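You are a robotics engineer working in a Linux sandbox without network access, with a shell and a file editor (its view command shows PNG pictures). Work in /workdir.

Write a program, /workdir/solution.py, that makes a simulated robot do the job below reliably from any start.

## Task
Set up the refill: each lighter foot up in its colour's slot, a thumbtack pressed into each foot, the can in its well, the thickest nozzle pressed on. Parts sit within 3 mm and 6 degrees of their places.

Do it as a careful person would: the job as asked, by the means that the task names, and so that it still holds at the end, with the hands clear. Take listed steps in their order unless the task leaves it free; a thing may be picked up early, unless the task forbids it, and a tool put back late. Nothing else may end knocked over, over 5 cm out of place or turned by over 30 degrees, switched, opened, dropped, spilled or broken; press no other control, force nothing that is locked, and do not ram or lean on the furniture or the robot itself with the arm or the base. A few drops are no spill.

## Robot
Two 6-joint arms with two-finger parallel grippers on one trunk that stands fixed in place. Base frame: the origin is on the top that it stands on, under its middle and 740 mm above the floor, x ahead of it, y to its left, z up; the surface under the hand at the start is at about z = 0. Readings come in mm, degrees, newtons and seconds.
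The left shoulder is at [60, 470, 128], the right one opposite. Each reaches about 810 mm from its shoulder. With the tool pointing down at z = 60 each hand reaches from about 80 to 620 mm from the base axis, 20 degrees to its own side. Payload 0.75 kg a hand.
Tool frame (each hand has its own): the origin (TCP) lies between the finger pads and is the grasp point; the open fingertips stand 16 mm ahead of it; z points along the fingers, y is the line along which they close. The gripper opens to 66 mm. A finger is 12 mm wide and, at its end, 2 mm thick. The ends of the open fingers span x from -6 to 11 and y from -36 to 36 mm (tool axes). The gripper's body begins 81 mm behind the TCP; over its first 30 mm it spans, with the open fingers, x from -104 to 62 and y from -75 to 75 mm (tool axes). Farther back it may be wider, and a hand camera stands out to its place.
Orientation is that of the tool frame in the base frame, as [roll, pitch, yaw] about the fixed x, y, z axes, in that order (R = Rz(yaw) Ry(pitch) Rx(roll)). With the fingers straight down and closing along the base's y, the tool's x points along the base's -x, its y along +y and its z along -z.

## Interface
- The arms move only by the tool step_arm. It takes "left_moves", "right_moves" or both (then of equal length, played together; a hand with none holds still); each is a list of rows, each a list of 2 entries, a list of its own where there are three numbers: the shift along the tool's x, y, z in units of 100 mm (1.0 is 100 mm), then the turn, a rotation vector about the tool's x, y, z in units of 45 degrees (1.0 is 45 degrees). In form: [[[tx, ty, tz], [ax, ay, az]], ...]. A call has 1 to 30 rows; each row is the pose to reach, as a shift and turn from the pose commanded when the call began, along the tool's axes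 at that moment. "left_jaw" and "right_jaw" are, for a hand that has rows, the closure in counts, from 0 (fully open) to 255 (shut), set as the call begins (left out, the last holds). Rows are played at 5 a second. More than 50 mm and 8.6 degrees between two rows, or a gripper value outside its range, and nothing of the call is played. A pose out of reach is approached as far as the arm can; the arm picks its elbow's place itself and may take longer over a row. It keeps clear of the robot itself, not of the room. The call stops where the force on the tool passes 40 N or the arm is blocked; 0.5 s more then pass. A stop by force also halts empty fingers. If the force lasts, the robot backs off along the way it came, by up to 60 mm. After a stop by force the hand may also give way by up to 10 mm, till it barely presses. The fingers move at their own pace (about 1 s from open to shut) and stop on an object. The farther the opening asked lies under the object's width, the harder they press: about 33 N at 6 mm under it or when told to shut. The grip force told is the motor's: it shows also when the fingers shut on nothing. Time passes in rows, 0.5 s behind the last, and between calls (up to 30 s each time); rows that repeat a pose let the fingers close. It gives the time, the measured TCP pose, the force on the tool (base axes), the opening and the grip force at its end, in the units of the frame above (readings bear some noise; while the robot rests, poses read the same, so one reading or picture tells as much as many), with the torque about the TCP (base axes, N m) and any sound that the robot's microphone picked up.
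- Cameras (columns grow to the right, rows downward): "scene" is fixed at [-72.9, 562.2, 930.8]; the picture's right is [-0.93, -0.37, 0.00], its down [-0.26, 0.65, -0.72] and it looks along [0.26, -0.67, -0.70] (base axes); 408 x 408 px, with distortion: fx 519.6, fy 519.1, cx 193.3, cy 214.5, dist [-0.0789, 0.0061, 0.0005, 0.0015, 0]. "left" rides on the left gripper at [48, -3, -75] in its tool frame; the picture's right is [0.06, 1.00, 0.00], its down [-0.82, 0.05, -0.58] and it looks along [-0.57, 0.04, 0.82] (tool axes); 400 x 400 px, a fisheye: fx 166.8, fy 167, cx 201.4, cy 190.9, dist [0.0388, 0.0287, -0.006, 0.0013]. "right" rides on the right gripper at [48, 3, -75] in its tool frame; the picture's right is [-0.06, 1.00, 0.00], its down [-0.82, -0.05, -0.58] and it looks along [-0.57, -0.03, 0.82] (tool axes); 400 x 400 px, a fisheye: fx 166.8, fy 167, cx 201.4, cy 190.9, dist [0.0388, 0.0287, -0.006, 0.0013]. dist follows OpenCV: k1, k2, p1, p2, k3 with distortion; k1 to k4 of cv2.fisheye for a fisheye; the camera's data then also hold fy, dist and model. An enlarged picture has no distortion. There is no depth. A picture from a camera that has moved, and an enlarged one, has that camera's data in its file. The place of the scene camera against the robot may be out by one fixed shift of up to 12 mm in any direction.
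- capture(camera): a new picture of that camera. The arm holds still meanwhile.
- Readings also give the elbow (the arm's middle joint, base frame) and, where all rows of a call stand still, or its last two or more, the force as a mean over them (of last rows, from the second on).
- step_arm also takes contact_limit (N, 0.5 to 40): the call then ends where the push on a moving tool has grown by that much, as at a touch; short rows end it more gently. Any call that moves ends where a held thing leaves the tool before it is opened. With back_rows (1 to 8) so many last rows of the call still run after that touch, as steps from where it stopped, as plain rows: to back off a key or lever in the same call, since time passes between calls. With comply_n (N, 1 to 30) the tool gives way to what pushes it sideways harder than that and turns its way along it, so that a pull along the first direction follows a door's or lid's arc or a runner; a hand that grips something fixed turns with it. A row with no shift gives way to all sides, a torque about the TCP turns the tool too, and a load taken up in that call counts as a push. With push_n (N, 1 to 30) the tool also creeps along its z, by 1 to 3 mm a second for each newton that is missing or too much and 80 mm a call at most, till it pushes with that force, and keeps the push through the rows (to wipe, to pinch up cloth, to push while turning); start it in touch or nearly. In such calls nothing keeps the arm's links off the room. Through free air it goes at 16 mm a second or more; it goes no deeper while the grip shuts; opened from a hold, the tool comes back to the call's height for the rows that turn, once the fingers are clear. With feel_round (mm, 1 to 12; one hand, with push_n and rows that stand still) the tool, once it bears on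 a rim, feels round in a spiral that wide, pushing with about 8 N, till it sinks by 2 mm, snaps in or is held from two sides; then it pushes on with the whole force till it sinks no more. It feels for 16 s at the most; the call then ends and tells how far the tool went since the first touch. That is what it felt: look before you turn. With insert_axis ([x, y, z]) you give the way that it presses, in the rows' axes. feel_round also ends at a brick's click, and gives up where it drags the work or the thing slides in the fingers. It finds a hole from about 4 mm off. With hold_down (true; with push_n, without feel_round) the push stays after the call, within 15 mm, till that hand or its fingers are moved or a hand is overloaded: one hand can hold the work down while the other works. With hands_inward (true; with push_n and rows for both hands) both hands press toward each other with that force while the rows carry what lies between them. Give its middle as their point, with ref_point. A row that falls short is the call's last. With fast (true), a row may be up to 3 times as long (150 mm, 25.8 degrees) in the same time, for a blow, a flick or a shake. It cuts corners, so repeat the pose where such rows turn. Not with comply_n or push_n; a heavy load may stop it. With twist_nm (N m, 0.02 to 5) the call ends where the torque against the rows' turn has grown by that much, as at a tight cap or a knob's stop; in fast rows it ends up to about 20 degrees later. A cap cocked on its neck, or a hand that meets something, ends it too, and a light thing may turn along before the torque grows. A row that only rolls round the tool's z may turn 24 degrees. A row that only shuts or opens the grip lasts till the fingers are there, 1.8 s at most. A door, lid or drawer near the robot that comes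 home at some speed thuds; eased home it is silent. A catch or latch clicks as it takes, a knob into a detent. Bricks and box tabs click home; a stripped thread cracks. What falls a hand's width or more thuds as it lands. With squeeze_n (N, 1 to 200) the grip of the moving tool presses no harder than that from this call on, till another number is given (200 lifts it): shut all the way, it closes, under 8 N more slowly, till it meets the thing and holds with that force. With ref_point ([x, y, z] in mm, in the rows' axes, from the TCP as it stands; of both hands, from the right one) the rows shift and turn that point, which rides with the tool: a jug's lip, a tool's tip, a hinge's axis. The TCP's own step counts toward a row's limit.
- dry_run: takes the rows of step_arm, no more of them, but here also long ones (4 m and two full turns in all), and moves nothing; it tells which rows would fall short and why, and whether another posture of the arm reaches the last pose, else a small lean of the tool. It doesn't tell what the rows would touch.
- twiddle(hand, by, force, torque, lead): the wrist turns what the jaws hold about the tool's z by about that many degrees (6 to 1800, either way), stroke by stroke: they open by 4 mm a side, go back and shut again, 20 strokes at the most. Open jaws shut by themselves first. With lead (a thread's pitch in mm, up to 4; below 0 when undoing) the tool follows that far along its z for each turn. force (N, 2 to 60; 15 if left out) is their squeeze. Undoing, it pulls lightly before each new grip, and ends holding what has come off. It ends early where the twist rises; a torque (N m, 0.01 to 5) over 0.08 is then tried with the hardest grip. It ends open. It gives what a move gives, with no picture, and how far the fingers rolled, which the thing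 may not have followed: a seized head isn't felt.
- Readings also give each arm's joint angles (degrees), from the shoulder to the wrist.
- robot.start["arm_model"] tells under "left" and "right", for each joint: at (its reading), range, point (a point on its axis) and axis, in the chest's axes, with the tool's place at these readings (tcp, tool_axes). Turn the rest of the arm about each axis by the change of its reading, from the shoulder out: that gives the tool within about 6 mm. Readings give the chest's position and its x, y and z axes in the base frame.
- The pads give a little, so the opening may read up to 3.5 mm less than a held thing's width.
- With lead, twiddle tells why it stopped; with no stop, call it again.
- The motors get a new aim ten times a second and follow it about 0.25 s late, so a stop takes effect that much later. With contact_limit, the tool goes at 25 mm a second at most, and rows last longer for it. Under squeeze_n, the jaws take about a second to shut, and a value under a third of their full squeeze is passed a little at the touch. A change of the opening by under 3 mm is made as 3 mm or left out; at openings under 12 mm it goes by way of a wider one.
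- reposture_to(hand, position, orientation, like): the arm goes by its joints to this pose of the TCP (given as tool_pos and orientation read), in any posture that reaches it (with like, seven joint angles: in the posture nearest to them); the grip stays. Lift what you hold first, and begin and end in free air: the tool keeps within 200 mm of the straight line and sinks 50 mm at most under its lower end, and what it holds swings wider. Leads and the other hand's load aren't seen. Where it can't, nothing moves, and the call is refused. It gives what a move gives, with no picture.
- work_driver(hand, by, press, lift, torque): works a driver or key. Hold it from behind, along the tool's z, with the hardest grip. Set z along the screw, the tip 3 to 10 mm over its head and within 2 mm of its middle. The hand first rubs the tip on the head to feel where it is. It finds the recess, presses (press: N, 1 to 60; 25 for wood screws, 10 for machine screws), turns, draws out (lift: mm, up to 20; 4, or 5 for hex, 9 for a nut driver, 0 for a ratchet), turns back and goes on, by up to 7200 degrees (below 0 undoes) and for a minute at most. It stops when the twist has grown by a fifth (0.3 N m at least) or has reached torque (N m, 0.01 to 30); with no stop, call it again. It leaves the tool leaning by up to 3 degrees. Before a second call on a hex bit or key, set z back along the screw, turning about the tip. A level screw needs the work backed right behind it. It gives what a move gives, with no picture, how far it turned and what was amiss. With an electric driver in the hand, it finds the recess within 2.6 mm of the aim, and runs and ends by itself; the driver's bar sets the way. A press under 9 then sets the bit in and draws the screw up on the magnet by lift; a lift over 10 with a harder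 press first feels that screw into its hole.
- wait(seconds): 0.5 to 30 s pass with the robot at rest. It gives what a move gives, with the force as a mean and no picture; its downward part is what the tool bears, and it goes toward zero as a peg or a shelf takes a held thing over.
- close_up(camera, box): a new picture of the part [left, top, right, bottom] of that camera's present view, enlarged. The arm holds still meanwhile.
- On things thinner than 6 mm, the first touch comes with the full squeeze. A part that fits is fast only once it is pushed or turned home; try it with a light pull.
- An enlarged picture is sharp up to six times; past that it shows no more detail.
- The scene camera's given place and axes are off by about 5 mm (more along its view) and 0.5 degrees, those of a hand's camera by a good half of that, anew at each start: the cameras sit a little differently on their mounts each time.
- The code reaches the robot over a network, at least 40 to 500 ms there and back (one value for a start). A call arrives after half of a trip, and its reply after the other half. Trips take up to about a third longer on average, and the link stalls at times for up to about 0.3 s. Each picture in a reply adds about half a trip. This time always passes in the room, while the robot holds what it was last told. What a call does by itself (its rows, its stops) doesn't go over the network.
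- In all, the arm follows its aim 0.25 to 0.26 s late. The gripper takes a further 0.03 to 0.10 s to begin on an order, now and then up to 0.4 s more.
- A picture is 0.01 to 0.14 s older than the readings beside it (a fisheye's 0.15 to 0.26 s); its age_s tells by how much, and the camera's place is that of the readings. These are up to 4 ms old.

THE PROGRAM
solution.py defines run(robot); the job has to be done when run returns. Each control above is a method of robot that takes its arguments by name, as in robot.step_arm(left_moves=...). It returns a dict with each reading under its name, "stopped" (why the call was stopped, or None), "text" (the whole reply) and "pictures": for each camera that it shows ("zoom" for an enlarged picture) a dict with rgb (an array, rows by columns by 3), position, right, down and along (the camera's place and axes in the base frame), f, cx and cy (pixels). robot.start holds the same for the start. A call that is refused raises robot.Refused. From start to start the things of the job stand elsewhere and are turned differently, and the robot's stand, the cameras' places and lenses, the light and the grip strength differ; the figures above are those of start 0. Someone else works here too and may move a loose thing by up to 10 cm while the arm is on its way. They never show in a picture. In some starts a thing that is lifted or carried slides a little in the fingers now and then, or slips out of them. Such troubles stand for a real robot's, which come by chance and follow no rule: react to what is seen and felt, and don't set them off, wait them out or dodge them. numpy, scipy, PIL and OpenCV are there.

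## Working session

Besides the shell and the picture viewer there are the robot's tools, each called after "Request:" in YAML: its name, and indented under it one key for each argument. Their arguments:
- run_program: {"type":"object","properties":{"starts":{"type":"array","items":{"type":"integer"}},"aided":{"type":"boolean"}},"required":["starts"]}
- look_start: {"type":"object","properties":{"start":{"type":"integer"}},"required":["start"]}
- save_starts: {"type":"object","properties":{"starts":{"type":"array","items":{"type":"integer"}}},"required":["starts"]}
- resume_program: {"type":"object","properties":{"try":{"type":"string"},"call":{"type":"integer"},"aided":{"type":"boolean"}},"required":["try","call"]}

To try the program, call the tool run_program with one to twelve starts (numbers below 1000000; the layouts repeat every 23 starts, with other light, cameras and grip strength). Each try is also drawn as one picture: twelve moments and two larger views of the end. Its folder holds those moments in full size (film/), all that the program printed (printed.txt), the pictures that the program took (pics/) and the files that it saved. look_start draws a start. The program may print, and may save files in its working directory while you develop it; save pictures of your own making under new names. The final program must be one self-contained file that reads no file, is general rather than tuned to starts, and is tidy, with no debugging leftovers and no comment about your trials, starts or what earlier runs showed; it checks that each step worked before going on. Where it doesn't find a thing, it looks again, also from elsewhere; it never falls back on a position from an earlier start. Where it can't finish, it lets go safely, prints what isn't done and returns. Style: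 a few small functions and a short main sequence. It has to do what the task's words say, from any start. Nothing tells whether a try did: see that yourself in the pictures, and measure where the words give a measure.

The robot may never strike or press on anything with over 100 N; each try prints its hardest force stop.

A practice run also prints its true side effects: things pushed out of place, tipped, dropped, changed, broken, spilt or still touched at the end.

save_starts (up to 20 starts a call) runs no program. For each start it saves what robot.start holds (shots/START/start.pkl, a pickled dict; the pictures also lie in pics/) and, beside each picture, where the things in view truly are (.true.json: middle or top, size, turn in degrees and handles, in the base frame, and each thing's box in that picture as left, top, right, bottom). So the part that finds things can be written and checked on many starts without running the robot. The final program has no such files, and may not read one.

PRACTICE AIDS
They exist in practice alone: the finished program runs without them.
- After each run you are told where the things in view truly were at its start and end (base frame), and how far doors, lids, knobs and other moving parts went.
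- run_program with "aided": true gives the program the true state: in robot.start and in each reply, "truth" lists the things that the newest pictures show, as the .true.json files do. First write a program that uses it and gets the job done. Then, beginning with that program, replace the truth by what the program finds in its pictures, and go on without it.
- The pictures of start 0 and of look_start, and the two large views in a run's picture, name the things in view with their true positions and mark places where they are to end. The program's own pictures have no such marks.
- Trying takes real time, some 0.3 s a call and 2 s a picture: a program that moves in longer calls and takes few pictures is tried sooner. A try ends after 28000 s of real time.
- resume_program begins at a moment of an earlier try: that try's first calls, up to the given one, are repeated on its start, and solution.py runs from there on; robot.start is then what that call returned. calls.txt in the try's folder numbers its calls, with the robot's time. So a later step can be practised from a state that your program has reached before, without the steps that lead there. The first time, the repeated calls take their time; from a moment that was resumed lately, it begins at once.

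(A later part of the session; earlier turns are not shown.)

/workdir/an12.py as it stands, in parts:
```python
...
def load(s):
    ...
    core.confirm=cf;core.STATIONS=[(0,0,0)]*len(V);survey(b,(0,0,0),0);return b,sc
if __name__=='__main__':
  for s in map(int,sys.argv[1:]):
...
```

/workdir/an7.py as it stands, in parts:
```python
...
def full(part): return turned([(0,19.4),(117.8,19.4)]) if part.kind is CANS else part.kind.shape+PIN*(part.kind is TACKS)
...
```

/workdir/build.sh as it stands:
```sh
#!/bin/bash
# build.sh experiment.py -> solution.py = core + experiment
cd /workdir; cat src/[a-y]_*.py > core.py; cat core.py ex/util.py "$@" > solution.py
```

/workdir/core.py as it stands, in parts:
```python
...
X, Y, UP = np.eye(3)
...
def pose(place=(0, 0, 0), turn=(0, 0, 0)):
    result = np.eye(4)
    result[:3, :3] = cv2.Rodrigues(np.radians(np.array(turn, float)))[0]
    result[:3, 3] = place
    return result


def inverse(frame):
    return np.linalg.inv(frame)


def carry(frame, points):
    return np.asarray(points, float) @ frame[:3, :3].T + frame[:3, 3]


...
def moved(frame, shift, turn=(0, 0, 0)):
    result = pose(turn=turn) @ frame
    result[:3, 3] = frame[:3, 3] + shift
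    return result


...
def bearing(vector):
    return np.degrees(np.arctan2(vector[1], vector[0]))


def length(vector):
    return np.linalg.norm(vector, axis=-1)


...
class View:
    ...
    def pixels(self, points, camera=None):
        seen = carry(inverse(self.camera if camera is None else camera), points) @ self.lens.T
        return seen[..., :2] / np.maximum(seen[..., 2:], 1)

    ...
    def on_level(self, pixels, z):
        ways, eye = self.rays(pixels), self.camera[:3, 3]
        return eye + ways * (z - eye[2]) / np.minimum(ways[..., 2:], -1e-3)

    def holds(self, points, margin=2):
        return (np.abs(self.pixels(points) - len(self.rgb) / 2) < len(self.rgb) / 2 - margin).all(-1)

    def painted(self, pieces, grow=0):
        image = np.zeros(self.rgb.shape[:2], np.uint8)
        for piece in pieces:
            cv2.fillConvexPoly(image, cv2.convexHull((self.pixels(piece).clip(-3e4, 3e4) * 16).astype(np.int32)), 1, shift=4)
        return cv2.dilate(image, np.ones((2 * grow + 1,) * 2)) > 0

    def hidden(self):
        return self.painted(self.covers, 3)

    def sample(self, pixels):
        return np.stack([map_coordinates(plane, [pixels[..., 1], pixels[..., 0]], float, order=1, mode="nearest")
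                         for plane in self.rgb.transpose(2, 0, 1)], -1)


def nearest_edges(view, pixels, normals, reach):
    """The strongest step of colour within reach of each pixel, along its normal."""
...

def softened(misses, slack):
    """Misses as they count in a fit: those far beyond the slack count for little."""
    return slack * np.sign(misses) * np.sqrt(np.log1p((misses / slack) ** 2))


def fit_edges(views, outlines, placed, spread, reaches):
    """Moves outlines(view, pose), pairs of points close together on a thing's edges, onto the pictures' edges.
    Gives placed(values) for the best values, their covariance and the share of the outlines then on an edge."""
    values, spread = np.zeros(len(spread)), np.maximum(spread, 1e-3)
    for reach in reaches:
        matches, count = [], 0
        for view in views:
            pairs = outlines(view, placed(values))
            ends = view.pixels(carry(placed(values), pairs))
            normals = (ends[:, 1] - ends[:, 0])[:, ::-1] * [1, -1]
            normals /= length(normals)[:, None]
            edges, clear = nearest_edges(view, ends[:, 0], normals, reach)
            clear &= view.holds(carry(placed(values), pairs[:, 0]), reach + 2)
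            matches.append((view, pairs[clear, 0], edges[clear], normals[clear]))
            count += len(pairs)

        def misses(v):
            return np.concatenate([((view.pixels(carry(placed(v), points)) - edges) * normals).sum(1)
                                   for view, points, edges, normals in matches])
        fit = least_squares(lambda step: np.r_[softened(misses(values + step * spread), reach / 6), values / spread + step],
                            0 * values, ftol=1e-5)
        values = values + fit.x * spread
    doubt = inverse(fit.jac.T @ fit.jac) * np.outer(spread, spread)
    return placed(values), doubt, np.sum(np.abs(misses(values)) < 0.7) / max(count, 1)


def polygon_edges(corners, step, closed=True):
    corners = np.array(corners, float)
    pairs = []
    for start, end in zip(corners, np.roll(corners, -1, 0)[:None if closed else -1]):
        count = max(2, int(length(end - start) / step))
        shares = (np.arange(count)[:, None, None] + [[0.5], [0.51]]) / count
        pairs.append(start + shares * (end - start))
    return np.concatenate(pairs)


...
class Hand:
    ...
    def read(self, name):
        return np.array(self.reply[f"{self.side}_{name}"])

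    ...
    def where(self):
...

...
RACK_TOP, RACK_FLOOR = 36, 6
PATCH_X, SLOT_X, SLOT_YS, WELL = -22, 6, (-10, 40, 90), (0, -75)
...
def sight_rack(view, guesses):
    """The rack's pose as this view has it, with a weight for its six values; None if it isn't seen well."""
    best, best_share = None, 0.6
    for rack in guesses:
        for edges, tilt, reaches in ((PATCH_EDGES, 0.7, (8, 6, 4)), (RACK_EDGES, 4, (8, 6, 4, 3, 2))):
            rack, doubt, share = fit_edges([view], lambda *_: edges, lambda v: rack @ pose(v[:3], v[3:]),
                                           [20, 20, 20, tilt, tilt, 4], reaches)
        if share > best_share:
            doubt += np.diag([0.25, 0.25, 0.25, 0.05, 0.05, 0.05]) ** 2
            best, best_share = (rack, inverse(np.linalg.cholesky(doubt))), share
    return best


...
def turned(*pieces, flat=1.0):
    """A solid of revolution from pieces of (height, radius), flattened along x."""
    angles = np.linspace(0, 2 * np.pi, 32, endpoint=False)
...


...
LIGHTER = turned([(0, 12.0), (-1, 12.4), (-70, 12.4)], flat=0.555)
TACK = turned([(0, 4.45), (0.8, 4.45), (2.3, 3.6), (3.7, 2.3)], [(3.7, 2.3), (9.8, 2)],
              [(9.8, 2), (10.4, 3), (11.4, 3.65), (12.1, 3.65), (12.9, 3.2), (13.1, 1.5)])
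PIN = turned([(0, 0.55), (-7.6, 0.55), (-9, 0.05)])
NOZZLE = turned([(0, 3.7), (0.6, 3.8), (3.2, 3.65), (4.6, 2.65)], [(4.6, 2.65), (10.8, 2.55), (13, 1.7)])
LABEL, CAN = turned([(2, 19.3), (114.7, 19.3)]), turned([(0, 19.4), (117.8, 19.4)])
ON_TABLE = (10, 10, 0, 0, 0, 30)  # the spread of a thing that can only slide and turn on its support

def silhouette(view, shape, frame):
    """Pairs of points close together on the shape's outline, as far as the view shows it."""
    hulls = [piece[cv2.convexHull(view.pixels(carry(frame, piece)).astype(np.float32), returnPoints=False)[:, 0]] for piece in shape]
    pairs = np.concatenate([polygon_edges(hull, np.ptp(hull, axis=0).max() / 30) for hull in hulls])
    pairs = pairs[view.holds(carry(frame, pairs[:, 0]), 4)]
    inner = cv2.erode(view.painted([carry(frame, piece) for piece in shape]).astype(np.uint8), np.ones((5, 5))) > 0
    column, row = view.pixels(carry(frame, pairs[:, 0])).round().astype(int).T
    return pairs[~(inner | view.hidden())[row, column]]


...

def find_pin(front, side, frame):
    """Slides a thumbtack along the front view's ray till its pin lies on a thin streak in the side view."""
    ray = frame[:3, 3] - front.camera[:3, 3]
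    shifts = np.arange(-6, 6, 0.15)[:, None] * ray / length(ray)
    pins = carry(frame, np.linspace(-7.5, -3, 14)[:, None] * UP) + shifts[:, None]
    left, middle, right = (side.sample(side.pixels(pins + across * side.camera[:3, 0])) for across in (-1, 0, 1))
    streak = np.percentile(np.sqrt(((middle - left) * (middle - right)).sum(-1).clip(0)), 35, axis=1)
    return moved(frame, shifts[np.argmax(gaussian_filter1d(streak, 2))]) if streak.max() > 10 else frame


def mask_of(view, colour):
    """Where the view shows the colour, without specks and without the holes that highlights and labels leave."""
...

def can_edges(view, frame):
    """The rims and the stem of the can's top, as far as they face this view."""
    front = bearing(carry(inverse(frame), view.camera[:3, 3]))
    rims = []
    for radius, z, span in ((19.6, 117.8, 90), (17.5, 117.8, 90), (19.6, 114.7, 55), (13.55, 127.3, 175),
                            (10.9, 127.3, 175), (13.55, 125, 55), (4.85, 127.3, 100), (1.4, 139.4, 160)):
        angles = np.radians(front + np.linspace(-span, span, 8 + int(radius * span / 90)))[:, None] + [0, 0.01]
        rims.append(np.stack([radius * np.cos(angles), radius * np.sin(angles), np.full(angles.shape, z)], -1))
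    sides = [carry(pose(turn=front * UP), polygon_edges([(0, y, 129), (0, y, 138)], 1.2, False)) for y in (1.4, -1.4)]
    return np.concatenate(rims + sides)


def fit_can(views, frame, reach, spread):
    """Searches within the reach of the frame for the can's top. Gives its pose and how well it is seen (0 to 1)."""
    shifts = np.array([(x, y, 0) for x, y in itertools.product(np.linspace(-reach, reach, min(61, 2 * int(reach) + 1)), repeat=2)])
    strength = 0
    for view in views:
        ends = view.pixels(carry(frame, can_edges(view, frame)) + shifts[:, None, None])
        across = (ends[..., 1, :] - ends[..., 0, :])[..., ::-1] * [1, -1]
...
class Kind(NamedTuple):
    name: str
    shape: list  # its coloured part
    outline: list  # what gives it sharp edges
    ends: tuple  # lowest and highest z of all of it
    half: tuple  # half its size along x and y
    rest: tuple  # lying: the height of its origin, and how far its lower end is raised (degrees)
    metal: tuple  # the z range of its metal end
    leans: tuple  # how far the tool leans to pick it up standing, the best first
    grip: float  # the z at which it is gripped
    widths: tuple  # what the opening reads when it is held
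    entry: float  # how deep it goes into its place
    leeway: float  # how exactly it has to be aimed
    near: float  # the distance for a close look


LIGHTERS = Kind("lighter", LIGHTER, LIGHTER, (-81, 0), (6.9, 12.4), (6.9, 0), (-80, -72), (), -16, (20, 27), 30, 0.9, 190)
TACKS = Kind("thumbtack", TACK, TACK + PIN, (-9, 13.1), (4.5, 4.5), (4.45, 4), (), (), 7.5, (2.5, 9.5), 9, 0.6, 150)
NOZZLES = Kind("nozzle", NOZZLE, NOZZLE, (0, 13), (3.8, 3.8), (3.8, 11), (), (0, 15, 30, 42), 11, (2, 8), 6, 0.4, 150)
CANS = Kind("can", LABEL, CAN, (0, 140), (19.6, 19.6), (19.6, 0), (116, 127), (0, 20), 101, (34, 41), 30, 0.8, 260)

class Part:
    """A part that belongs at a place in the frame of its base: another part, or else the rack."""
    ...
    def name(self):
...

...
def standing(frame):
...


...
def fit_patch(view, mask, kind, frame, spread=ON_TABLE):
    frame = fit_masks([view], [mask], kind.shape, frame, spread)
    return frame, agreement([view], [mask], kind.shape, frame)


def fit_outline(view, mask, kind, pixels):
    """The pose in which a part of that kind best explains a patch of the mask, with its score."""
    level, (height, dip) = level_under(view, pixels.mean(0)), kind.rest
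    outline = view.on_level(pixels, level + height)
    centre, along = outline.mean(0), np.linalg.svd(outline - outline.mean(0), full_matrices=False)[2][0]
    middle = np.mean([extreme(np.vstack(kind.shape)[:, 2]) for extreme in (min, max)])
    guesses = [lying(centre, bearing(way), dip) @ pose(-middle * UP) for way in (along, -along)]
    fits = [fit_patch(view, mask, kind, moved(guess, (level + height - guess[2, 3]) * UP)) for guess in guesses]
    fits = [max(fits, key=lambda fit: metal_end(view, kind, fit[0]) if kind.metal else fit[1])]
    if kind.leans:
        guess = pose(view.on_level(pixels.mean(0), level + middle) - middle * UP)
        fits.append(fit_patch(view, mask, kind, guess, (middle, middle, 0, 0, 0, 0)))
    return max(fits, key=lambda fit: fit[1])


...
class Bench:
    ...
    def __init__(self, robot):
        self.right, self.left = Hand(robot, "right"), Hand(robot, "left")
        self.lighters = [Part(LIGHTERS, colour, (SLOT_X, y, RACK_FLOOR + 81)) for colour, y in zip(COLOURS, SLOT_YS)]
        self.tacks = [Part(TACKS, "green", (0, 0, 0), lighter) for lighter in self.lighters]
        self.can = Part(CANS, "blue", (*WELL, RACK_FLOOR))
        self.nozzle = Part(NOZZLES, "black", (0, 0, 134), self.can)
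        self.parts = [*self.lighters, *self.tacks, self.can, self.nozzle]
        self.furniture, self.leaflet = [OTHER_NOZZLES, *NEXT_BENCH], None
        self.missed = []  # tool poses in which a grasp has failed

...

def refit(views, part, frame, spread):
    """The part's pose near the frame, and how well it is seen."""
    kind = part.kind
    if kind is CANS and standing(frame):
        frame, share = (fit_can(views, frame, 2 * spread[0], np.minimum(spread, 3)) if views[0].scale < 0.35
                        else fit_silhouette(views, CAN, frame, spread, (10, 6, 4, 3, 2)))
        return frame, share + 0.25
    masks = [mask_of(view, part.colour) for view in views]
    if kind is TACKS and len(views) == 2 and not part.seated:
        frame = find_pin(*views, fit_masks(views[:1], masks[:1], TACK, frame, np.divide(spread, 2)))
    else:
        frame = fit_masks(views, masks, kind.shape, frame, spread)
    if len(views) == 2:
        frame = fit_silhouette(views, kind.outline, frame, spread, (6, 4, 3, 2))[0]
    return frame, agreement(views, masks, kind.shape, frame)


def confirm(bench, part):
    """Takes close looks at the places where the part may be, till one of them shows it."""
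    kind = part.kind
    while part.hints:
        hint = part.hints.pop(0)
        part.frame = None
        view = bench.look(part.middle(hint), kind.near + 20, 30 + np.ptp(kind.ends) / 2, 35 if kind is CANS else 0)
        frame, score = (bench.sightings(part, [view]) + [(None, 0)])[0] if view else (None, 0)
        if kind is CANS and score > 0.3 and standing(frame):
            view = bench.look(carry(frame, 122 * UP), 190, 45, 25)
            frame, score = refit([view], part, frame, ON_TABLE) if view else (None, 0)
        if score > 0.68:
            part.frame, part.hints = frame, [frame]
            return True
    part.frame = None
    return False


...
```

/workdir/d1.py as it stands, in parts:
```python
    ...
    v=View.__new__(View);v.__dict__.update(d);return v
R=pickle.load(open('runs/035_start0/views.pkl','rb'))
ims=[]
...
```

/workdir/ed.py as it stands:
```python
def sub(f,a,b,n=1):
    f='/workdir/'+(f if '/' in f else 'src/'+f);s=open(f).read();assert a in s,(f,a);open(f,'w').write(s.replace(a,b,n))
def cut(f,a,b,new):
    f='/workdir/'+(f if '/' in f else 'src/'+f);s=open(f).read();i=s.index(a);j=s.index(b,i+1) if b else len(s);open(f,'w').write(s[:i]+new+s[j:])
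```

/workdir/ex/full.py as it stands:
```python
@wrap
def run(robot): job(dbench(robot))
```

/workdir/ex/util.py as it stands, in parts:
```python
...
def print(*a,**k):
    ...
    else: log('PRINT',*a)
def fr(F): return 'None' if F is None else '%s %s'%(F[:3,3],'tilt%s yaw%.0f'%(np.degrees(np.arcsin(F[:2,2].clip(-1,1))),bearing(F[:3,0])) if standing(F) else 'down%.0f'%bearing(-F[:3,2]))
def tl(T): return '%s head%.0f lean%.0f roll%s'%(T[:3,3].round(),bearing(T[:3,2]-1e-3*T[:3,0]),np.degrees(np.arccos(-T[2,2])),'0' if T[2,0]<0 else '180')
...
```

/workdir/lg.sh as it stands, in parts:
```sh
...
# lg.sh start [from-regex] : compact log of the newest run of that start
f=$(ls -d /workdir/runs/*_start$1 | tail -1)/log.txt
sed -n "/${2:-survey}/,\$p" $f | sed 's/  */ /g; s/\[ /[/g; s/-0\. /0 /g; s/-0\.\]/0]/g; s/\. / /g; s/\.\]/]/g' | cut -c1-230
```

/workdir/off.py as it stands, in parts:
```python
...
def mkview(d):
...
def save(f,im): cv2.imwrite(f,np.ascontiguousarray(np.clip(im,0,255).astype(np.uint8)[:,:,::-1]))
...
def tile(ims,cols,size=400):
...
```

View /workdir/tmp/a.png

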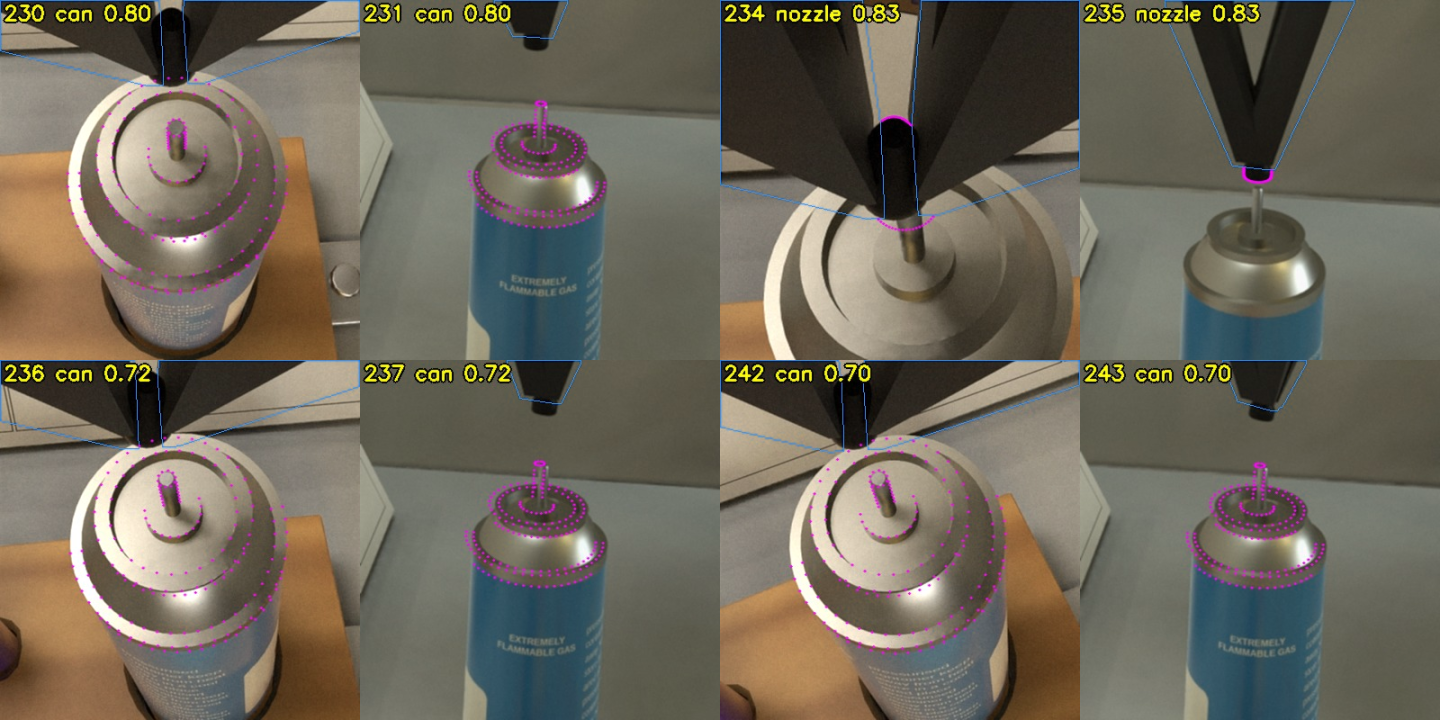

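```bash
cd /workdir && cp -r src /workdir/tmp/src_035 && cat > e1.py <<'E'
from ed import *
cut('b_view.py','def softened','def polygon_edges','''def softened(misses, slack):
    """Misses as they count in a fit: those far beyond the slack count for little."""
    return slack * np.sign(misses) * np.sqrt(np.log1p((misses / slack) ** 2))


def fit_pose(views, frame, spread, match, reaches):
    """Moves the frame, by about the spread at most, onto what the views show. match(view, frame, reach) gives points
    and a function that tells how far their pixels are off. A second camera is raised till it agrees with the first.
    Gives the pose, its covariance and the share of the points that are then on their mark."""
    values, spread = np.zeros(7), np.maximum([*spread, 1.5], 1e-3)

    def placed(v, view):
        return moved(frame, v[:3] - v[6] * UP * (view is not views[0]), v[3:6])
    for reach in reaches:
        matches = [(view, *match(view, placed(values, view), reach)) for view in views]

        def misses(v):
            return np.concatenate([off(view.pixels(carry(placed(v, view), points))) for view, points, off in matches])
        fit = least_squares(lambda step: np.r_[softened(misses(values + step * spread), reach / 6), values / spread + step],
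                            0 * values, ftol=1e-4, max_nfev=15)
        values = values + fit.x * spread
    hits = np.abs(misses(values)) < 0.7
    for view in views[1:]:
        view.camera = moved(view.camera, values[6] * UP)
    return placed(values, views[0]), (inverse(fit.jac.T @ fit.jac) * np.outer(spread, spread))[:6, :6], hits.sum() / max(len(hits), 1)


def normals_of(ends):
    normals = (ends[..., 1, :] - ends[..., 0, :])[..., ::-1] * [1, -1]
    return normals / length(normals)[..., None]


def fit_edges(views, frame, spread, outlines, reaches):
    """Moves outlines(view, frame), pairs of points close together on a thing's edges, onto the pictures' edges."""
    def match(view, at, reach):
        pairs = outlines(view, at)
        ends = view.pixels(carry(at, pairs))
        normals = normals_of(ends)
        edges, clear = nearest_edges(view, ends[:, 0], normals, reach)
        clear &= view.holds(carry(at, pairs[:, 0]), reach + 2)
        return pairs[:, 0], lambda pixels: np.where(clear, ((pixels - edges) * normals).sum(1), 1)
    return fit_pose(views, frame, spread, match, reaches)


def edge_strength(view, pairs):
    """The mean step of colour across the pairs of points."""
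    ends = view.pixels(pairs)
    across = normals_of(ends) * max(1.5, 0.5 / view.scale)
    steps = length(view.sample(ends[..., 0, :] + across) - view.sample(ends[..., 0, :] - across))
    return np.minimum(steps, 40).sum(-1) / max(steps.shape[-1], 1)


''')
sub('b_view.py','''    def sample(self''','''    def shown(self, frame, pairs, hidden=False):
        """Those pairs of points of the frame that are in the picture and not hidden."""
        pairs = pairs[self.holds(carry(frame, pairs[:, 0]), 4)]
        column, row = self.pixels(carry(frame, pairs[:, 0])).round().astype(int).T
        return pairs[~(self.hidden() | hidden)[row, column]]

    def sample(self''')
sub('d_rack.py','''            rack, doubt, share = fit_edges([view], lambda *_: edges, lambda v: rack @ pose(v[:3], v[3:]),
                                           [20, 20, 20, tilt, tilt, 4], reaches)''','''            rack, doubt, share = fit_edges([view], rack, [20, 20, 20, tilt, tilt, 4], lambda *_: edges, reaches)''')
sub('e_shape.py','LABEL, CAN = turned([(2, 19.3), (114.7, 19.3)]), turned([(0, 19.4), (117.8, 19.4)])',
'''CAN = turned([(-125.3, 19.3), (-12.6, 19.3)])
CAN_TOP = turned([(-12.6, 19.6), (-9.5, 19.6)], [(-9.5, 17.5), (-2.3, 12.5)], [(-2.3, 13.55), (0, 13.55)], [(0, 1.4), (12.1, 1.4)])''')
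cut('e_shape.py','def silhouette','def find_pin','''def silhouette(view, frame, shape, bare=()):
    """Pairs of points close together on the shape's outline, as far as the view shows it beside the bare pieces."""
    hulls = [piece[cv2.convexHull(view.pixels(carry(frame, piece)).astype(np.float32), returnPoints=False)[:, 0]] for piece in shape]
    pairs = np.concatenate([polygon_edges(hull, np.ptp(hull, axis=0).max() / 30) for hull in hulls])
    inner = cv2.erode(view.painted([carry(frame, piece) for piece in shape]).astype(np.uint8), np.ones((5, 5))) > 0
    return view.shown(frame, pairs, inner | view.painted([carry(frame, piece) for piece in bare], 1))


def fit_masks(views, masks, kind, frame, spread):
    """Moves the outline of the kind's coloured part onto the masks' outlines."""
    fields = {view: np.subtract(*(cv2.distanceTransform(side.astype(np.uint8), cv2.DIST_L2, 5).clip(0, 400) for side in (~mask, mask)))
              for view, mask in zip(views, masks)}

    def match(view, at, _):
        return (silhouette(view, at, kind.shape, kind.bare)[:, 0],
                lambda pixels: map_coordinates(fields[view], pixels.T[::-1], float, 1, "nearest") / 8)
    return fit_pose(views, frame, spread, match, (15, 6, 2.2, 1.1))[0]


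def agreement(views, masks, kind, frame):
    """How well the kind's coloured part in this frame agrees with the masks (0 to 1)."""
    shared, joint = 0, 1
    pieces, bare = ([carry(frame, piece) for piece in shape] for shape in (kind.shape, kind.bare))
    for view, mask in zip(views, masks):
        inside, near, shown = view.painted(pieces), view.painted(pieces, 12), ~(view.hidden() | view.painted(bare))
        shared += np.sum(inside & mask & shown)
        joint += np.sum((inside | mask & near) & shown)
    return shared / joint


def fit_silhouette(views, kind, frame, spread, reaches):
    """Moves the kind's outline onto the edges in the views. Gives its pose and the share of it that is on an edge."""
    return fit_edges(views, frame, spread, lambda view, at: silhouette(view, at, kind.shape + kind.bare), reaches)[::2]


''')
s=open('src/e_shape.py').read()
s=s[:s.index('def can_edges')]+'''def can_edges(view, frame):
    """The rims and the stem of the can's top, as far as they face this view."""
    front = bearing(carry(inverse(frame), view.camera[:3, 3]))
    rims = []
    for radius, z, span in ((19.6, -9.5, 90), (17.5, -9.5, 90), (19.6, -12.6, 55), (13.55, 0, 175),
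                            (10.9, 0, 175), (13.55, -2.3, 55), (4.85, 0, 100), (1.4, 12.1, 160)):
        angles = np.radians(front + np.linspace(-span, span, 8 + int(radius * span / 90)))[:, None] + [0, 0.01]
        rims.append(np.stack([radius * np.cos(angles), radius * np.sin(angles), np.full(angles.shape, z)], -1))
    sides = [carry(pose(turn=front * UP), polygon_edges([(0, y, 1.7), (0, y, 10.7)], 1.2, False)) for y in (1.4, -1.4)]
    return view.shown(frame, np.concatenate(rims + sides))


def fit_can(views, frame, spread):
    """Searches round the frame for the can's top. Gives its pose and the share of its rims that is on an edge."""
    shifts = np.array(list(itertools.product(*(np.arange(-2 * reach, 2 * reach + 0.5) for reach in spread[:3]))))
    strength = sum(edge_strength(view, carry(frame, can_edges(view, frame)) + shifts[:, None, None]) for view in views)
    return fit_edges(views, moved(frame, shifts[np.argmax(strength)]), [*spread[:3], 0, 0, 0], can_edges, (8, 5, 3, 2, 2))[::2]
'''
open('src/e_shape.py','w').write(s)
sub('g_find.py','    outline: list  # what gives it sharp edges\n','    bare: list  # its other pieces\n')
sub('g_find.py','"lighter", LIGHTER, LIGHTER,','"lighter", LIGHTER, [],')
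sub('g_find.py','TACK, TACK + PIN,','TACK, PIN,')
sub('g_find.py','NOZZLE, NOZZLE,','NOZZLE, [],')
sub('g_find.py','LABEL, CAN, (0, 140), (19.6, 19.6), (19.6, 0), (116, 127), (0, 20), 101,','CAN, CAN_TOP, (-127.3, 12.1), (19.6, 19.6), (19.6, 0), (-5, 10), (0, 20), -26,')
sub('g_find.py','''    frame = fit_masks([view], [mask], kind.shape, frame, spread)
    return frame, agreement([view], [mask], kind.shape, frame)''','''    frame = fit_masks([view], [mask], kind, frame, spread)
    return frame, agreement([view], [mask], kind, frame)''')
sub('g_find.py','''        guess = pose(view.on_level(pixels.mean(0), level + middle) - middle * UP)
        fits.append(fit_patch(view, mask, kind, guess, (middle, middle, 0, 0, 0, 0)))''','''        above = middle - kind.ends[0]
        guess = pose(view.on_level(pixels.mean(0), level + above) - middle * UP)
        fits.append(fit_patch(view, mask, kind, guess, (above, above, 0, 0, 0, 0)))''')
sub('h_bench.py','(*WELL, RACK_FLOOR))','(*WELL, RACK_FLOOR + 127.3))')
sub('h_bench.py','(0, 0, 134), self.can','(0, 0, 6.7), self.can')
cut('h_bench.py','def refit','def confirm','''def refit(views, part, frame, spread):
    """The part's pose near the frame, and how well it is seen."""
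    kind = part.kind
    if kind is CANS and standing(frame):
        frame, share = fit_can(views, fit_silhouette(views, kind, frame, spread, (16, 10, 6, 4))[0], spread)
        return frame, share + 0.25
    masks = [mask_of(view, part.colour) for view in views]
    if kind is TACKS and len(views) == 2 and not part.seated:
        frame = find_pin(*views, fit_masks(views[:1], masks[:1], kind, frame, np.divide(spread, 2)))
    else:
        frame = fit_masks(views, masks, kind, frame, spread)
    frame, share = fit_silhouette(views, kind, frame, spread, (6, 4, 3, 2)) if len(views) == 2 else (frame, 0)
    refit.share = share
    return frame, agreement(views, masks, kind, frame)


''')
sub('h_bench.py','carry(frame, 122 * UP)','frame[:3, 3]')
E
python e1.py && ./build.sh ex/full.py && cat > an13.py <<'E'
from off import *
import core,time,copy
K={k.name:k for k in (LIGHTERS,TACKS,NOZZLES,CANS)}
np.set_printoptions(precision=1)
def refits(run,old=True):
    for r in pickle.load(open(run+'/views.pkl','rb')):
        if len(r)==8:
            f,F=r[4],r[6]
            if old and r[2]=='can': f,F=f@pose(127.3*UP),F@pose(127.3*UP)
            p=Part(K[r[2]],r[3],(0,0,0));p.seated=r[5][4]!=12
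            yield r[0],[mkview(d) for d in r[1]],p,f,r[5],F,r[7]
def fr(F): return ('%s %s'%(F[:3,3],np.degrees(np.arcsin(F[:2,2].clip(-1,1))) if standing(F) else 'down%.0f'%bearing(-F[:3,2]))).replace('  ',' ').replace('[ ','[')
def show(views,part,F,tag):
    out=[]
    for v in views:
        im=np.clip(v.rgb*(170./np.mean(v.grey)),0,255).astype(np.uint8).copy()
        cv2.drawContours(im,cv2.findContours(v.hidden().astype(np.uint8),0,1)[0],-1,(0,120,255),1)
        P=silhouette(v,F,part.kind.shape+part.kind.bare)
        if part.kind is CANS and standing(F): P=np.concatenate([P,can_edges(v,F)])
        for p in v.pixels(carry(F,P[:,0])): cv2.circle(im,tuple((p*16).astype(int)),14,(255,0,255),-1,16,4)
        if v.camera[2,1]>0: im=im[::-1,::-1].copy()
        cv2.putText(im,tag,(4,22),0,.75,(0,0,0),5);cv2.putText(im,tag,(4,22),0,.75,(255,255,0),2);out.append(im)
    return out
if __name__=='__main__':
    run,kinds,lo,hi=sys.argv[1],sys.argv[2].split(','),int(sys.argv[3]),int(sys.argv[4]);want=list(map(int,sys.argv[5:]));ims=[]
    for k,views,part,f,spread,F,sc in refits(sorted(glob.glob('runs/*_start'+run))[-1] if '/' not in run else run,old='035' in sorted(glob.glob('runs/*_start'+run))[-1]):
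        if part.kind.name not in kinds or not lo<=k<=hi or (want and k not in want): continue
        z=views[-1].camera[2,3];refit.share=0;G,s=refit(views,part,f,spread)
        print(k,part.kind.name[:3],fr(G),'%.2f/%.2f dz%.1f'%(s,refit.share,views[-1].camera[2,3]-z),'was',fr(F),'%.2f'%sc)
        if want: ims+=show(views,part,G,'%d %.2f'%(k,s))
    if ims: save('tmp/a.png',tile(ims,4 if len(ims)<=12 else 6,360 if len(ims)<=12 else 250))
E
python an13.py 5 can,nozzle 225 284
```

```text
225 can [0.2 -73.6 134.8] [-0.2 -0.4] 0.91/0.00 dz0.4 was [0.4 -73.6 134.5] [-0.4 -0.1] 0.90
228 noz [-141.2 -13.2  -0. ] [-0. 0.] 0.86/0.00 dz0.0 was [-141.2 -13.2  0. ] [0. 0.] 0.85
230 can [0.1 -75.5 133.3] [-0.3 0.2] 0.70/0.00 dz-0.8 was [0.9 -73.3 135.2] [-0.7 0.1] 0.80
232 noz [3.2 -72.8 165.9] [-3.4 -0.6] 0.97/0.87 dz1.6 was [2.9 -73.6 164.2] [2.7 2.8] 0.86
234 noz [0.9 -72.3 152.2] [-6.4 -3.2] 0.95/0.88 dz1.7 was [0.4 -73.4 150.4] [1.2 2. ] 0.83
236 can [1.4 -73.6 134.8] [-0.4 0.1] 0.69/0.00 dz-0.1 was [1.3 -73.6 134.9] [-0.7 0. ] 0.72
238 noz [0.8 -73.7 163.8] [-3.1 0.8] 0.89/0.80 dz1.4 was [0.7 -74.1 162.5] [1.8 3. ] 0.82
240 noz [1.4 -73.4 151.4] [-6.4 -1.1] 0.92/0.78 dz1.5 was [1.2 -73.6 150.1] [-0.9 0.8] 0.85
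242 can [1.3 -73.6 135. ] [-0.4 0.1] 0.67/0.00 dz-0.1 was [1.3 -73.6 135.1] [-0.7 0. ] 0.70
244 noz [1.3 -73.9 161.4] [-1.3 -0.6] 0.86/0.67 dz-0.2 was [1.3 -74.1 161.6] [-1.8 0.3] 0.88
246 noz [1.1 -73.4 152.3] [-5.4 -0.6] 0.93/0.81 dz1.3 was [0.9 -73.5 151.1] [-1. -0.1] 0.87
248 can [1.5 -73.8 135.2] [-0.3 0.2] 0.66/0.00 dz0.2 was [1.5 -73.8 135.1] [-0.7 0. ] 0.69
250 noz [3.4 -72.4 166.6] [-6.4 -3.7] 0.93/0.82 dz2.0 was [3. -73. 164.7] [1.1 -1. ] 0.87
252 noz [1.6 -73. 151.6] [-3.4 0.3] 0.93/0.74 dz0.7 was [1.8 -72.9 151.1] [-2.6 -0.4] 0.92
254 noz [0.8 -74.2 151.2] [-0.2 0.5] 0.90/0.77 dz1.2 was [0.7 -74.2 150. ] [3.6 0.2] 0.86
256 noz [1.6 -73.5 151.7] [-8.7 -1.3] 0.96/0.76 dz1.8 was [1.2 -74. 149.9] [-1.1 0.9] 0.87
258 can [1.4 -73.4 134.8] [-0.6 0.2] 0.70/0.00 dz-0.4 was [1.3 -73.4 135.1] [-0.6 0. ] 0.73
260 noz [2.4 -72.8 165.7] [-4.6 -1.4] 0.93/0.79 dz1.4 was [2.2 -73.1 164.3] [0.3 -0.4] 0.88
262 noz [1.7 -73.3 151.3] [-4.4 -1.2] 0.93/0.78 dz0.9 was [1.7 -73.4 150.4] [-1.3 -0.9] 0.89
264 can [1.4 -73.3 134.8] [-0.4 0.1] 0.72/0.00 dz-0.2 was [1.3 -73.4 134.9] [-0.6 -0. ] 0.76
266 noz [2. -72.8 166.2] [-3.7 -2.3] 0.93/0.79 dz2.0 was [1.8 -73.4 164.3] [3.5 1.8] 0.82
268 noz [1.2 -73.5 151.7] [-6.8 -3.7] 0.91/0.73 dz1.4 was [0.9 -73.8 150.4] [-1. -1.3] 0.81
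270 noz [1.4 -73. 151.4] [-5.9 -1.4] 0.92/0.80 dz1.4 was [1.2 -73.1 150.1] [-0.5 0.3] 0.83
272 can [0.3 -73.5 137.8] [-0.1 0.1] 0.65/0.00 dz2.7 was [1.2 -73.5 135.1] [-0.7 0. ] 0.72
274 noz [0.7 -74. 161.3] [-7.9 -1.8] 0.94/0.76 dz1.0 was [0.5 -74.4 160.3] [-3.3 -0.4] 0.86
276 noz [1.3 -73. 152.8] [-1.  0.5] 0.92/0.76 dz0.9 was [1.2 -72.9 152.1] [1.4 -0.1] 0.88
278 noz [1.4 -72.9 152.3] [-7.7 -2.1] 0.95/0.74 dz1.8 was [0.9 -73.6 150.3] [0.6 0.4] 0.86
280 can [1.6 -73.5 134.7] [-0.4 0.2] 0.66/0.00 dz-0.3 was [1.5 -73.5 134.8] [-0.6 0. ] 0.67
282 noz [-0.1 -73.9 164.1] [-7.9 -2.3] 0.93/0.77 dz2.0 was [-0.6 -74.4 162.2] [0.4 -0.3] 0.82
284 noz [1.4 -73.6 150. ] [-6.7 -1.9] 0.95/0.81 dz-0.3 was [1.2 -73.7 150.3] [-7.1 -1.3] 0.96
```

```bash
cd /workdir && rm -f tmp/a.png; python an13.py 5 can,nozzle 225 284 225 236 234 256 >/dev/null
```

```text
(no output)
```

View /workdir/tmp/a.png

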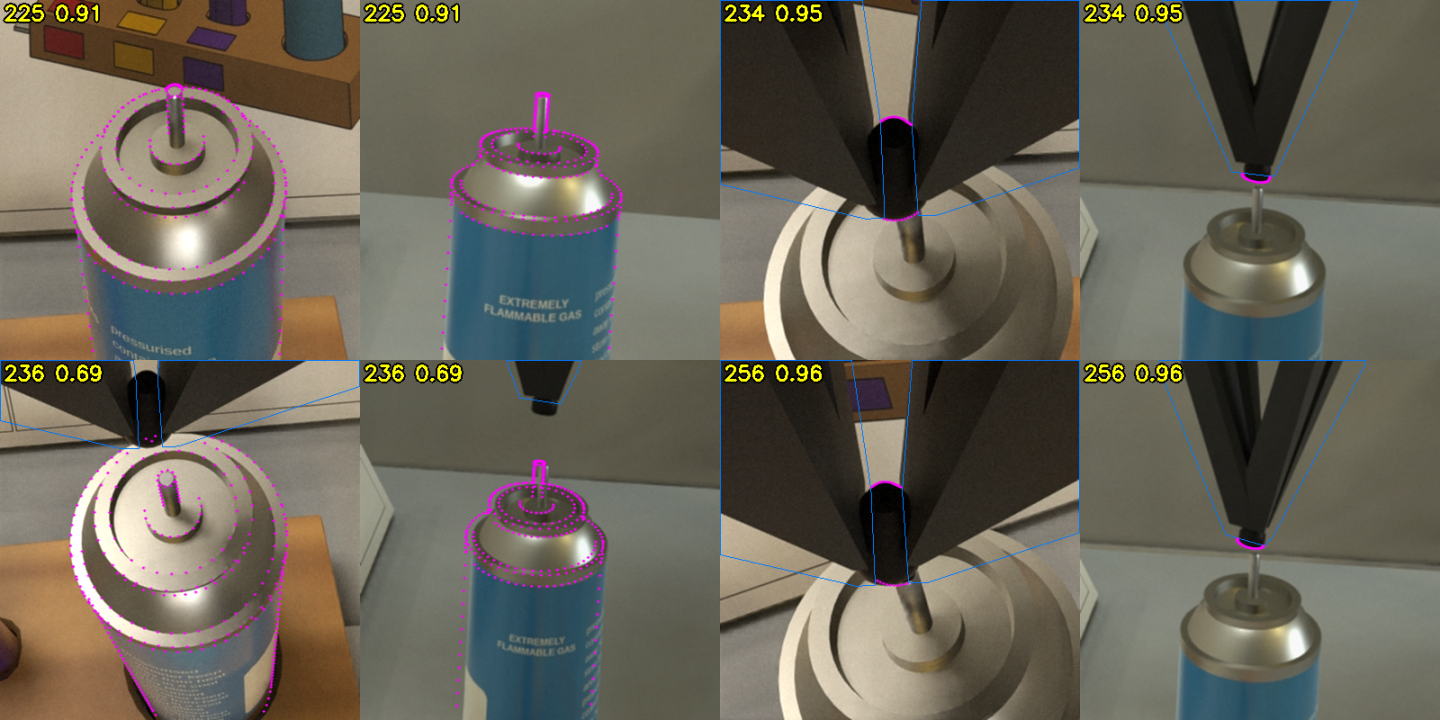

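```bash
cd /workdir && cat > e1.py <<'E'
from ed import *
cut('b_view.py','def fit_pose','def normals_of','''def fit_pose(views, frame, spread, match, reaches):
    """Moves the frame, by about the spread at most, onto what the views show. match(view, frame, reach) gives points
    and a function that tells how far their pixels are off. Of two cameras, the first may shift along its line of sight
    and the second up or down, till they agree. Gives the pose, its covariance and the share of points on their mark."""
    gives = [views[0].camera[:3, 2], UP] if len(views) == 2 else [np.zeros(3)]
    values, spread = np.zeros(8), np.maximum([*spread, 2, 2], 1e-3)

    def placed(v, index):
        return moved(frame, v[:3] - v[6 + index] * gives[index], v[3:6])
    for reach in reaches:
        matches = [match(view, placed(values, index), reach) for index, view in enumerate(views)]

        def misses(v):
            return np.concatenate([off(views[index].pixels(carry(placed(v, index), points))) for index, (points, off) in enumerate(matches)])
        fit = least_squares(lambda step: np.r_[softened(misses(values + step * spread), reach / 6), values / spread + step],
                            0 * values, ftol=1e-4, max_nfev=15)
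        values = values + fit.x * spread
    hits, doubt = np.abs(misses(values)) < 0.7, inverse(fit.jac.T @ fit.jac) * np.outer(spread, spread)
    for view, give, shift in zip(views, gives, values[6:]):
        view.camera = moved(view.camera, shift * give)
    return moved(frame, values[:3], values[3:6]), doubt[:6, :6], hits.sum() / max(len(hits), 1)


''')
E
python e1.py && ./build.sh ex/full.py && sed -i "s/z=views\[-1\].camera\[2,3\];refit.share=0;/z=views[-1].camera[2,3];c=views[0].camera.copy();refit.share=0;spread=(3,1.5,3,.1,.3,0) if part.kind is NOZZLES and spread[4]==12 else spread;/; s/'%.2f\/%.2f dz%.1f'%(s,refit.share,views\[-1\].camera\[2,3\]-z)/'%.2f\/%.2f dz%.1f da%.1f'%(s,refit.share,views[-1].camera[2,3]-z,(views[0].camera-c)[:3,3]@c[:3,2])/" an13.py && python an13.py 5 can,nozzle 225 264; python an13.py 2 can 120 182; python an13.py 4 can 172 195
```

```text
225 can [0.1 -73.3 132. ] [0.1 0.3] 0.63/0.00 dz-2.7 da-7.1 was [0.4 -73.6 134.5] [-0.4 -0.1] 0.90
228 noz [-141.2 -13.2  -0. ] [-0. 0.] 0.86/0.00 dz0.0 da0.0 was [-141.2 -13.2  0. ] [0. 0.] 0.85
230 can [0.2 -73.2 135.8] [-0.1 0.1] 0.87/0.00 dz0.5 da-1.8 was [0.9 -73.3 135.2] [-0.7 0.1] 0.80
232 noz [3.1 -72.9 164.4] [-0.6 -0.3] 0.94/0.84 dz0.0 da-3.0 was [2.9 -73.6 164.2] [2.7 2.8] 0.86
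234 noz [0.5 -72.9 150.5] [-0. -0.1] 0.85/0.72 dz0.0 da-1.5 was [0.4 -73.4 150.4] [1.2 2. ] 0.83
236 can [-0.1 -73.6 136.5] [0.1 0.2] 0.87/0.00 dz1.6 da-2.4 was [1.3 -73.6 134.9] [-0.7 0. ] 0.72
238 noz [0.7 -73.4 162.9] [-0.5 -0.4] 0.86/0.71 dz0.3 da-2.0 was [0.7 -74.1 162.5] [1.8 3. ] 0.82
240 noz [1.1 -73.4 149.8] [-0.1 0.1] 0.82/0.66 dz-0.3 da-1.1 was [1.2 -73.6 150.1] [-0.9 0.8] 0.85
242 can [0.1 -73.4 136.4] [0.2 0. ] 0.86/0.00 dz1.2 da-2.1 was [1.3 -73.6 135.1] [-0.7 0. ] 0.70
244 noz [1.2 -74. 161. ] [0. 0.2] 0.84/0.67 dz-0.7 da-0.5 was [1.3 -74.1 161.6] [-1.8 0.3] 0.88
246 noz [0.8 -73.5 151.1] [-0.2 -0.1] 0.85/0.68 dz0.0 da0.5 was [0.9 -73.5 151.1] [-1. -0.1] 0.87
248 can [0.2 -73.6 136.8] [0.1 0.1] 0.86/0.00 dz1.7 da-2.3 was [1.5 -73.8 135.1] [-0.7 0. ] 0.69
250 noz [3. -72.9 165. ] [-0.6 -0.8] 0.88/0.67 dz0.3 da-1.7 was [3. -73. 164.7] [1.1 -1. ] 0.87
252 noz [1.5 -72.9 150.3] [-0.1 0.1] 0.87/0.71 dz-0.8 da-3.1 was [1.8 -72.9 151.1] [-2.6 -0.4] 0.92
254 noz [0.8 -74.1 151.1] [0.1 -0. ] 0.89/0.79 dz1.1 da-0.1 was [0.7 -74.2 150. ] [3.6 0.2] 0.86
256 noz [1.1 -73.8 149.5] [-0.1 0. ] 0.84/0.65 dz-0.5 da-1.3 was [1.2 -74. 149.9] [-1.1 0.9] 0.87
258 can [0. -73.2 136.4] [0.1 0.1] 0.89/0.00 dz1.1 da-2.4 was [1.3 -73.4 135.1] [-0.6 0. ] 0.73
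260 noz [2.2 -73. 164.3] [-0.4 -0.4] 0.89/0.66 dz-0.0 da-1.8 was [2.2 -73.1 164.3] [0.3 -0.4] 0.88
262 noz [1.6 -73.5 149.7] [-0. -0.1] 0.86/0.63 dz-0.7 da-2.9 was [1.7 -73.4 150.4] [-1.3 -0.9] 0.89
264 can [0. -73.5 136.5] [0.1 0.2] 0.92/0.00 dz1.6 da-2.4 was [1.3 -73.4 134.9] [-0.6 -0. ] 0.76
121 can [-262.1 -80.3 127.3] [0. 0.] 0.90/0.00 dz0.0 da0.0 was [-262.1 -80.3 127.3] [0. 0.] 0.90
122 can [-261.9 -80.3 127.3] [-0. 0.] 0.97/0.00 dz0.0 da0.0 was [-261.9 -80.3 127.3] [0. 0.] 0.97
123 can [-0.2 -72.8 170.3] [-0.1 0.2] 0.77/0.00 dz-0.2 da-0.2 was [-0.2 -72.9 175.1] [-0.1 0.1] 0.84
125 can [1.3 -77.7 167.2] [-0.2 0. ] 0.52/0.00 dz6.6 da4.0 was [-0.4 -74.9 161.4] [-0.4 0.1] 0.99
127 can [1.5 -75.1 160.4] [-0. -0.3] 0.67/0.00 dz-5.6 da-0.6 was [-0.5 -74.9 162.4] [-0.5 -0. ] 0.92
129 can [-0.2 -75.6 171.3] [0.2 -0.3] 0.82/0.00 dz0.3 da-1.2 was [-0.5 -77.1 170.1] [-0.3 -0.8] 0.85
131 can [-0.5 -75.1 133.5] [-0.1 0.2] 0.92/0.00 dz-1.0 da-0.2 was [-0.8 -75.1 134.4] [0.2 -0.2] 0.72
133 can [-0.4 -74.9 130.3] [0.2 -0.4] 0.76/0.00 dz-4.1 da0.0 was [-1.2 -75. 134.3] [0.5 -0.4] 0.73
135 can [-0.5 -75. 133.4] [0.2 -0.2] 0.96/0.00 dz-1.1 da-0.3 was [-1. -75. 134.3] [0.7 -0.4] 0.79
137 can [-0.3 -74.9 130.6] [0.3 -0.4] 0.74/0.00 dz-3.5 da-0.3 was [-0.5 -75. 134.1] [0.6 -0.4] 0.84
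143 can [-0.4 -74.8 134.6] [0.4 -0.1] 0.87/0.00 dz-0.2 da-1.3 was [-0.2 -74.8 134.7] [0.2 -0.1] 0.86
153 can [-0.1 -75.1 133.9] [0.4 0. ] 0.87/0.00 dz-0.4 da-0.9 was [-0. -75.1 134.2] [0.2 -0.1] 0.93
179 can [-0.1 -74.5 128.4] [0. -0.4] 0.68/0.00 dz-6.0 da-5.8 was [-0.3 -74.9 134.2] [0.6 -0.4] 0.81
172 can [-3.5 -69.9 170.1] [0.3 -0.2] 0.41/0.00 dz2.0 da-2.2 was [7. -67.9 179.6] [-0.3 0.2] 0.35
175 can [-183.1  40.2  19.6] down-134 0.97/0.00 dz0.0 da0.0 was [-184.4  38.9  19.6] down-134 0.95
177 can [-3.8 -74.3 176.6] [-2. -1.5] 0.63/0.00 dz0.3 da-1.7 was [-4. -73.7 179.3] [-0.3 -2.6] 0.51
180 can [-178.  -75.4  19.6] down179 0.97/0.00 dz0.0 da0.0 was [-179.  -75.3  19.6] down179 0.96
182 can [-6.4 -74.9 175.5] [-1.3 0.6] 0.47/0.00 dz0.7 da-1.3 was [-5.7 -69.9 175.6] [0.5 -0.8] 0.40
185 can [-213.3  42.4  19.6] down-135 0.96/0.00 dz0.0 da0.0 was [-214.2  41.1  19.6] down-136 0.96
187 can [-3.7 -76.2 182. ] [-1.7 0. ] 0.86/0.00 dz1.2 da-1.2 was [-3.8 -75.2 180.8] [-1. -1.4] 0.57
189 can [-1.4 -79.9 166.4] [-2.2 1.1] 1.01/0.00 dz0.2 da-1.5 was [-1.4 -80. 166.4] [-1.  1.8] 0.52
192 can [-159.8 -59.5  19.6] down180 0.97/0.00 dz0.0 da0.0 was [-160.8 -59.6  19.6] down180 0.96
194 can [-2.4 -73.5 175.3] [-0.5 1.6] 0.43/0.00 dz0.9 da-1.1 was [-8. -79.9 176.1] [-2.1 2.1] 0.32
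```

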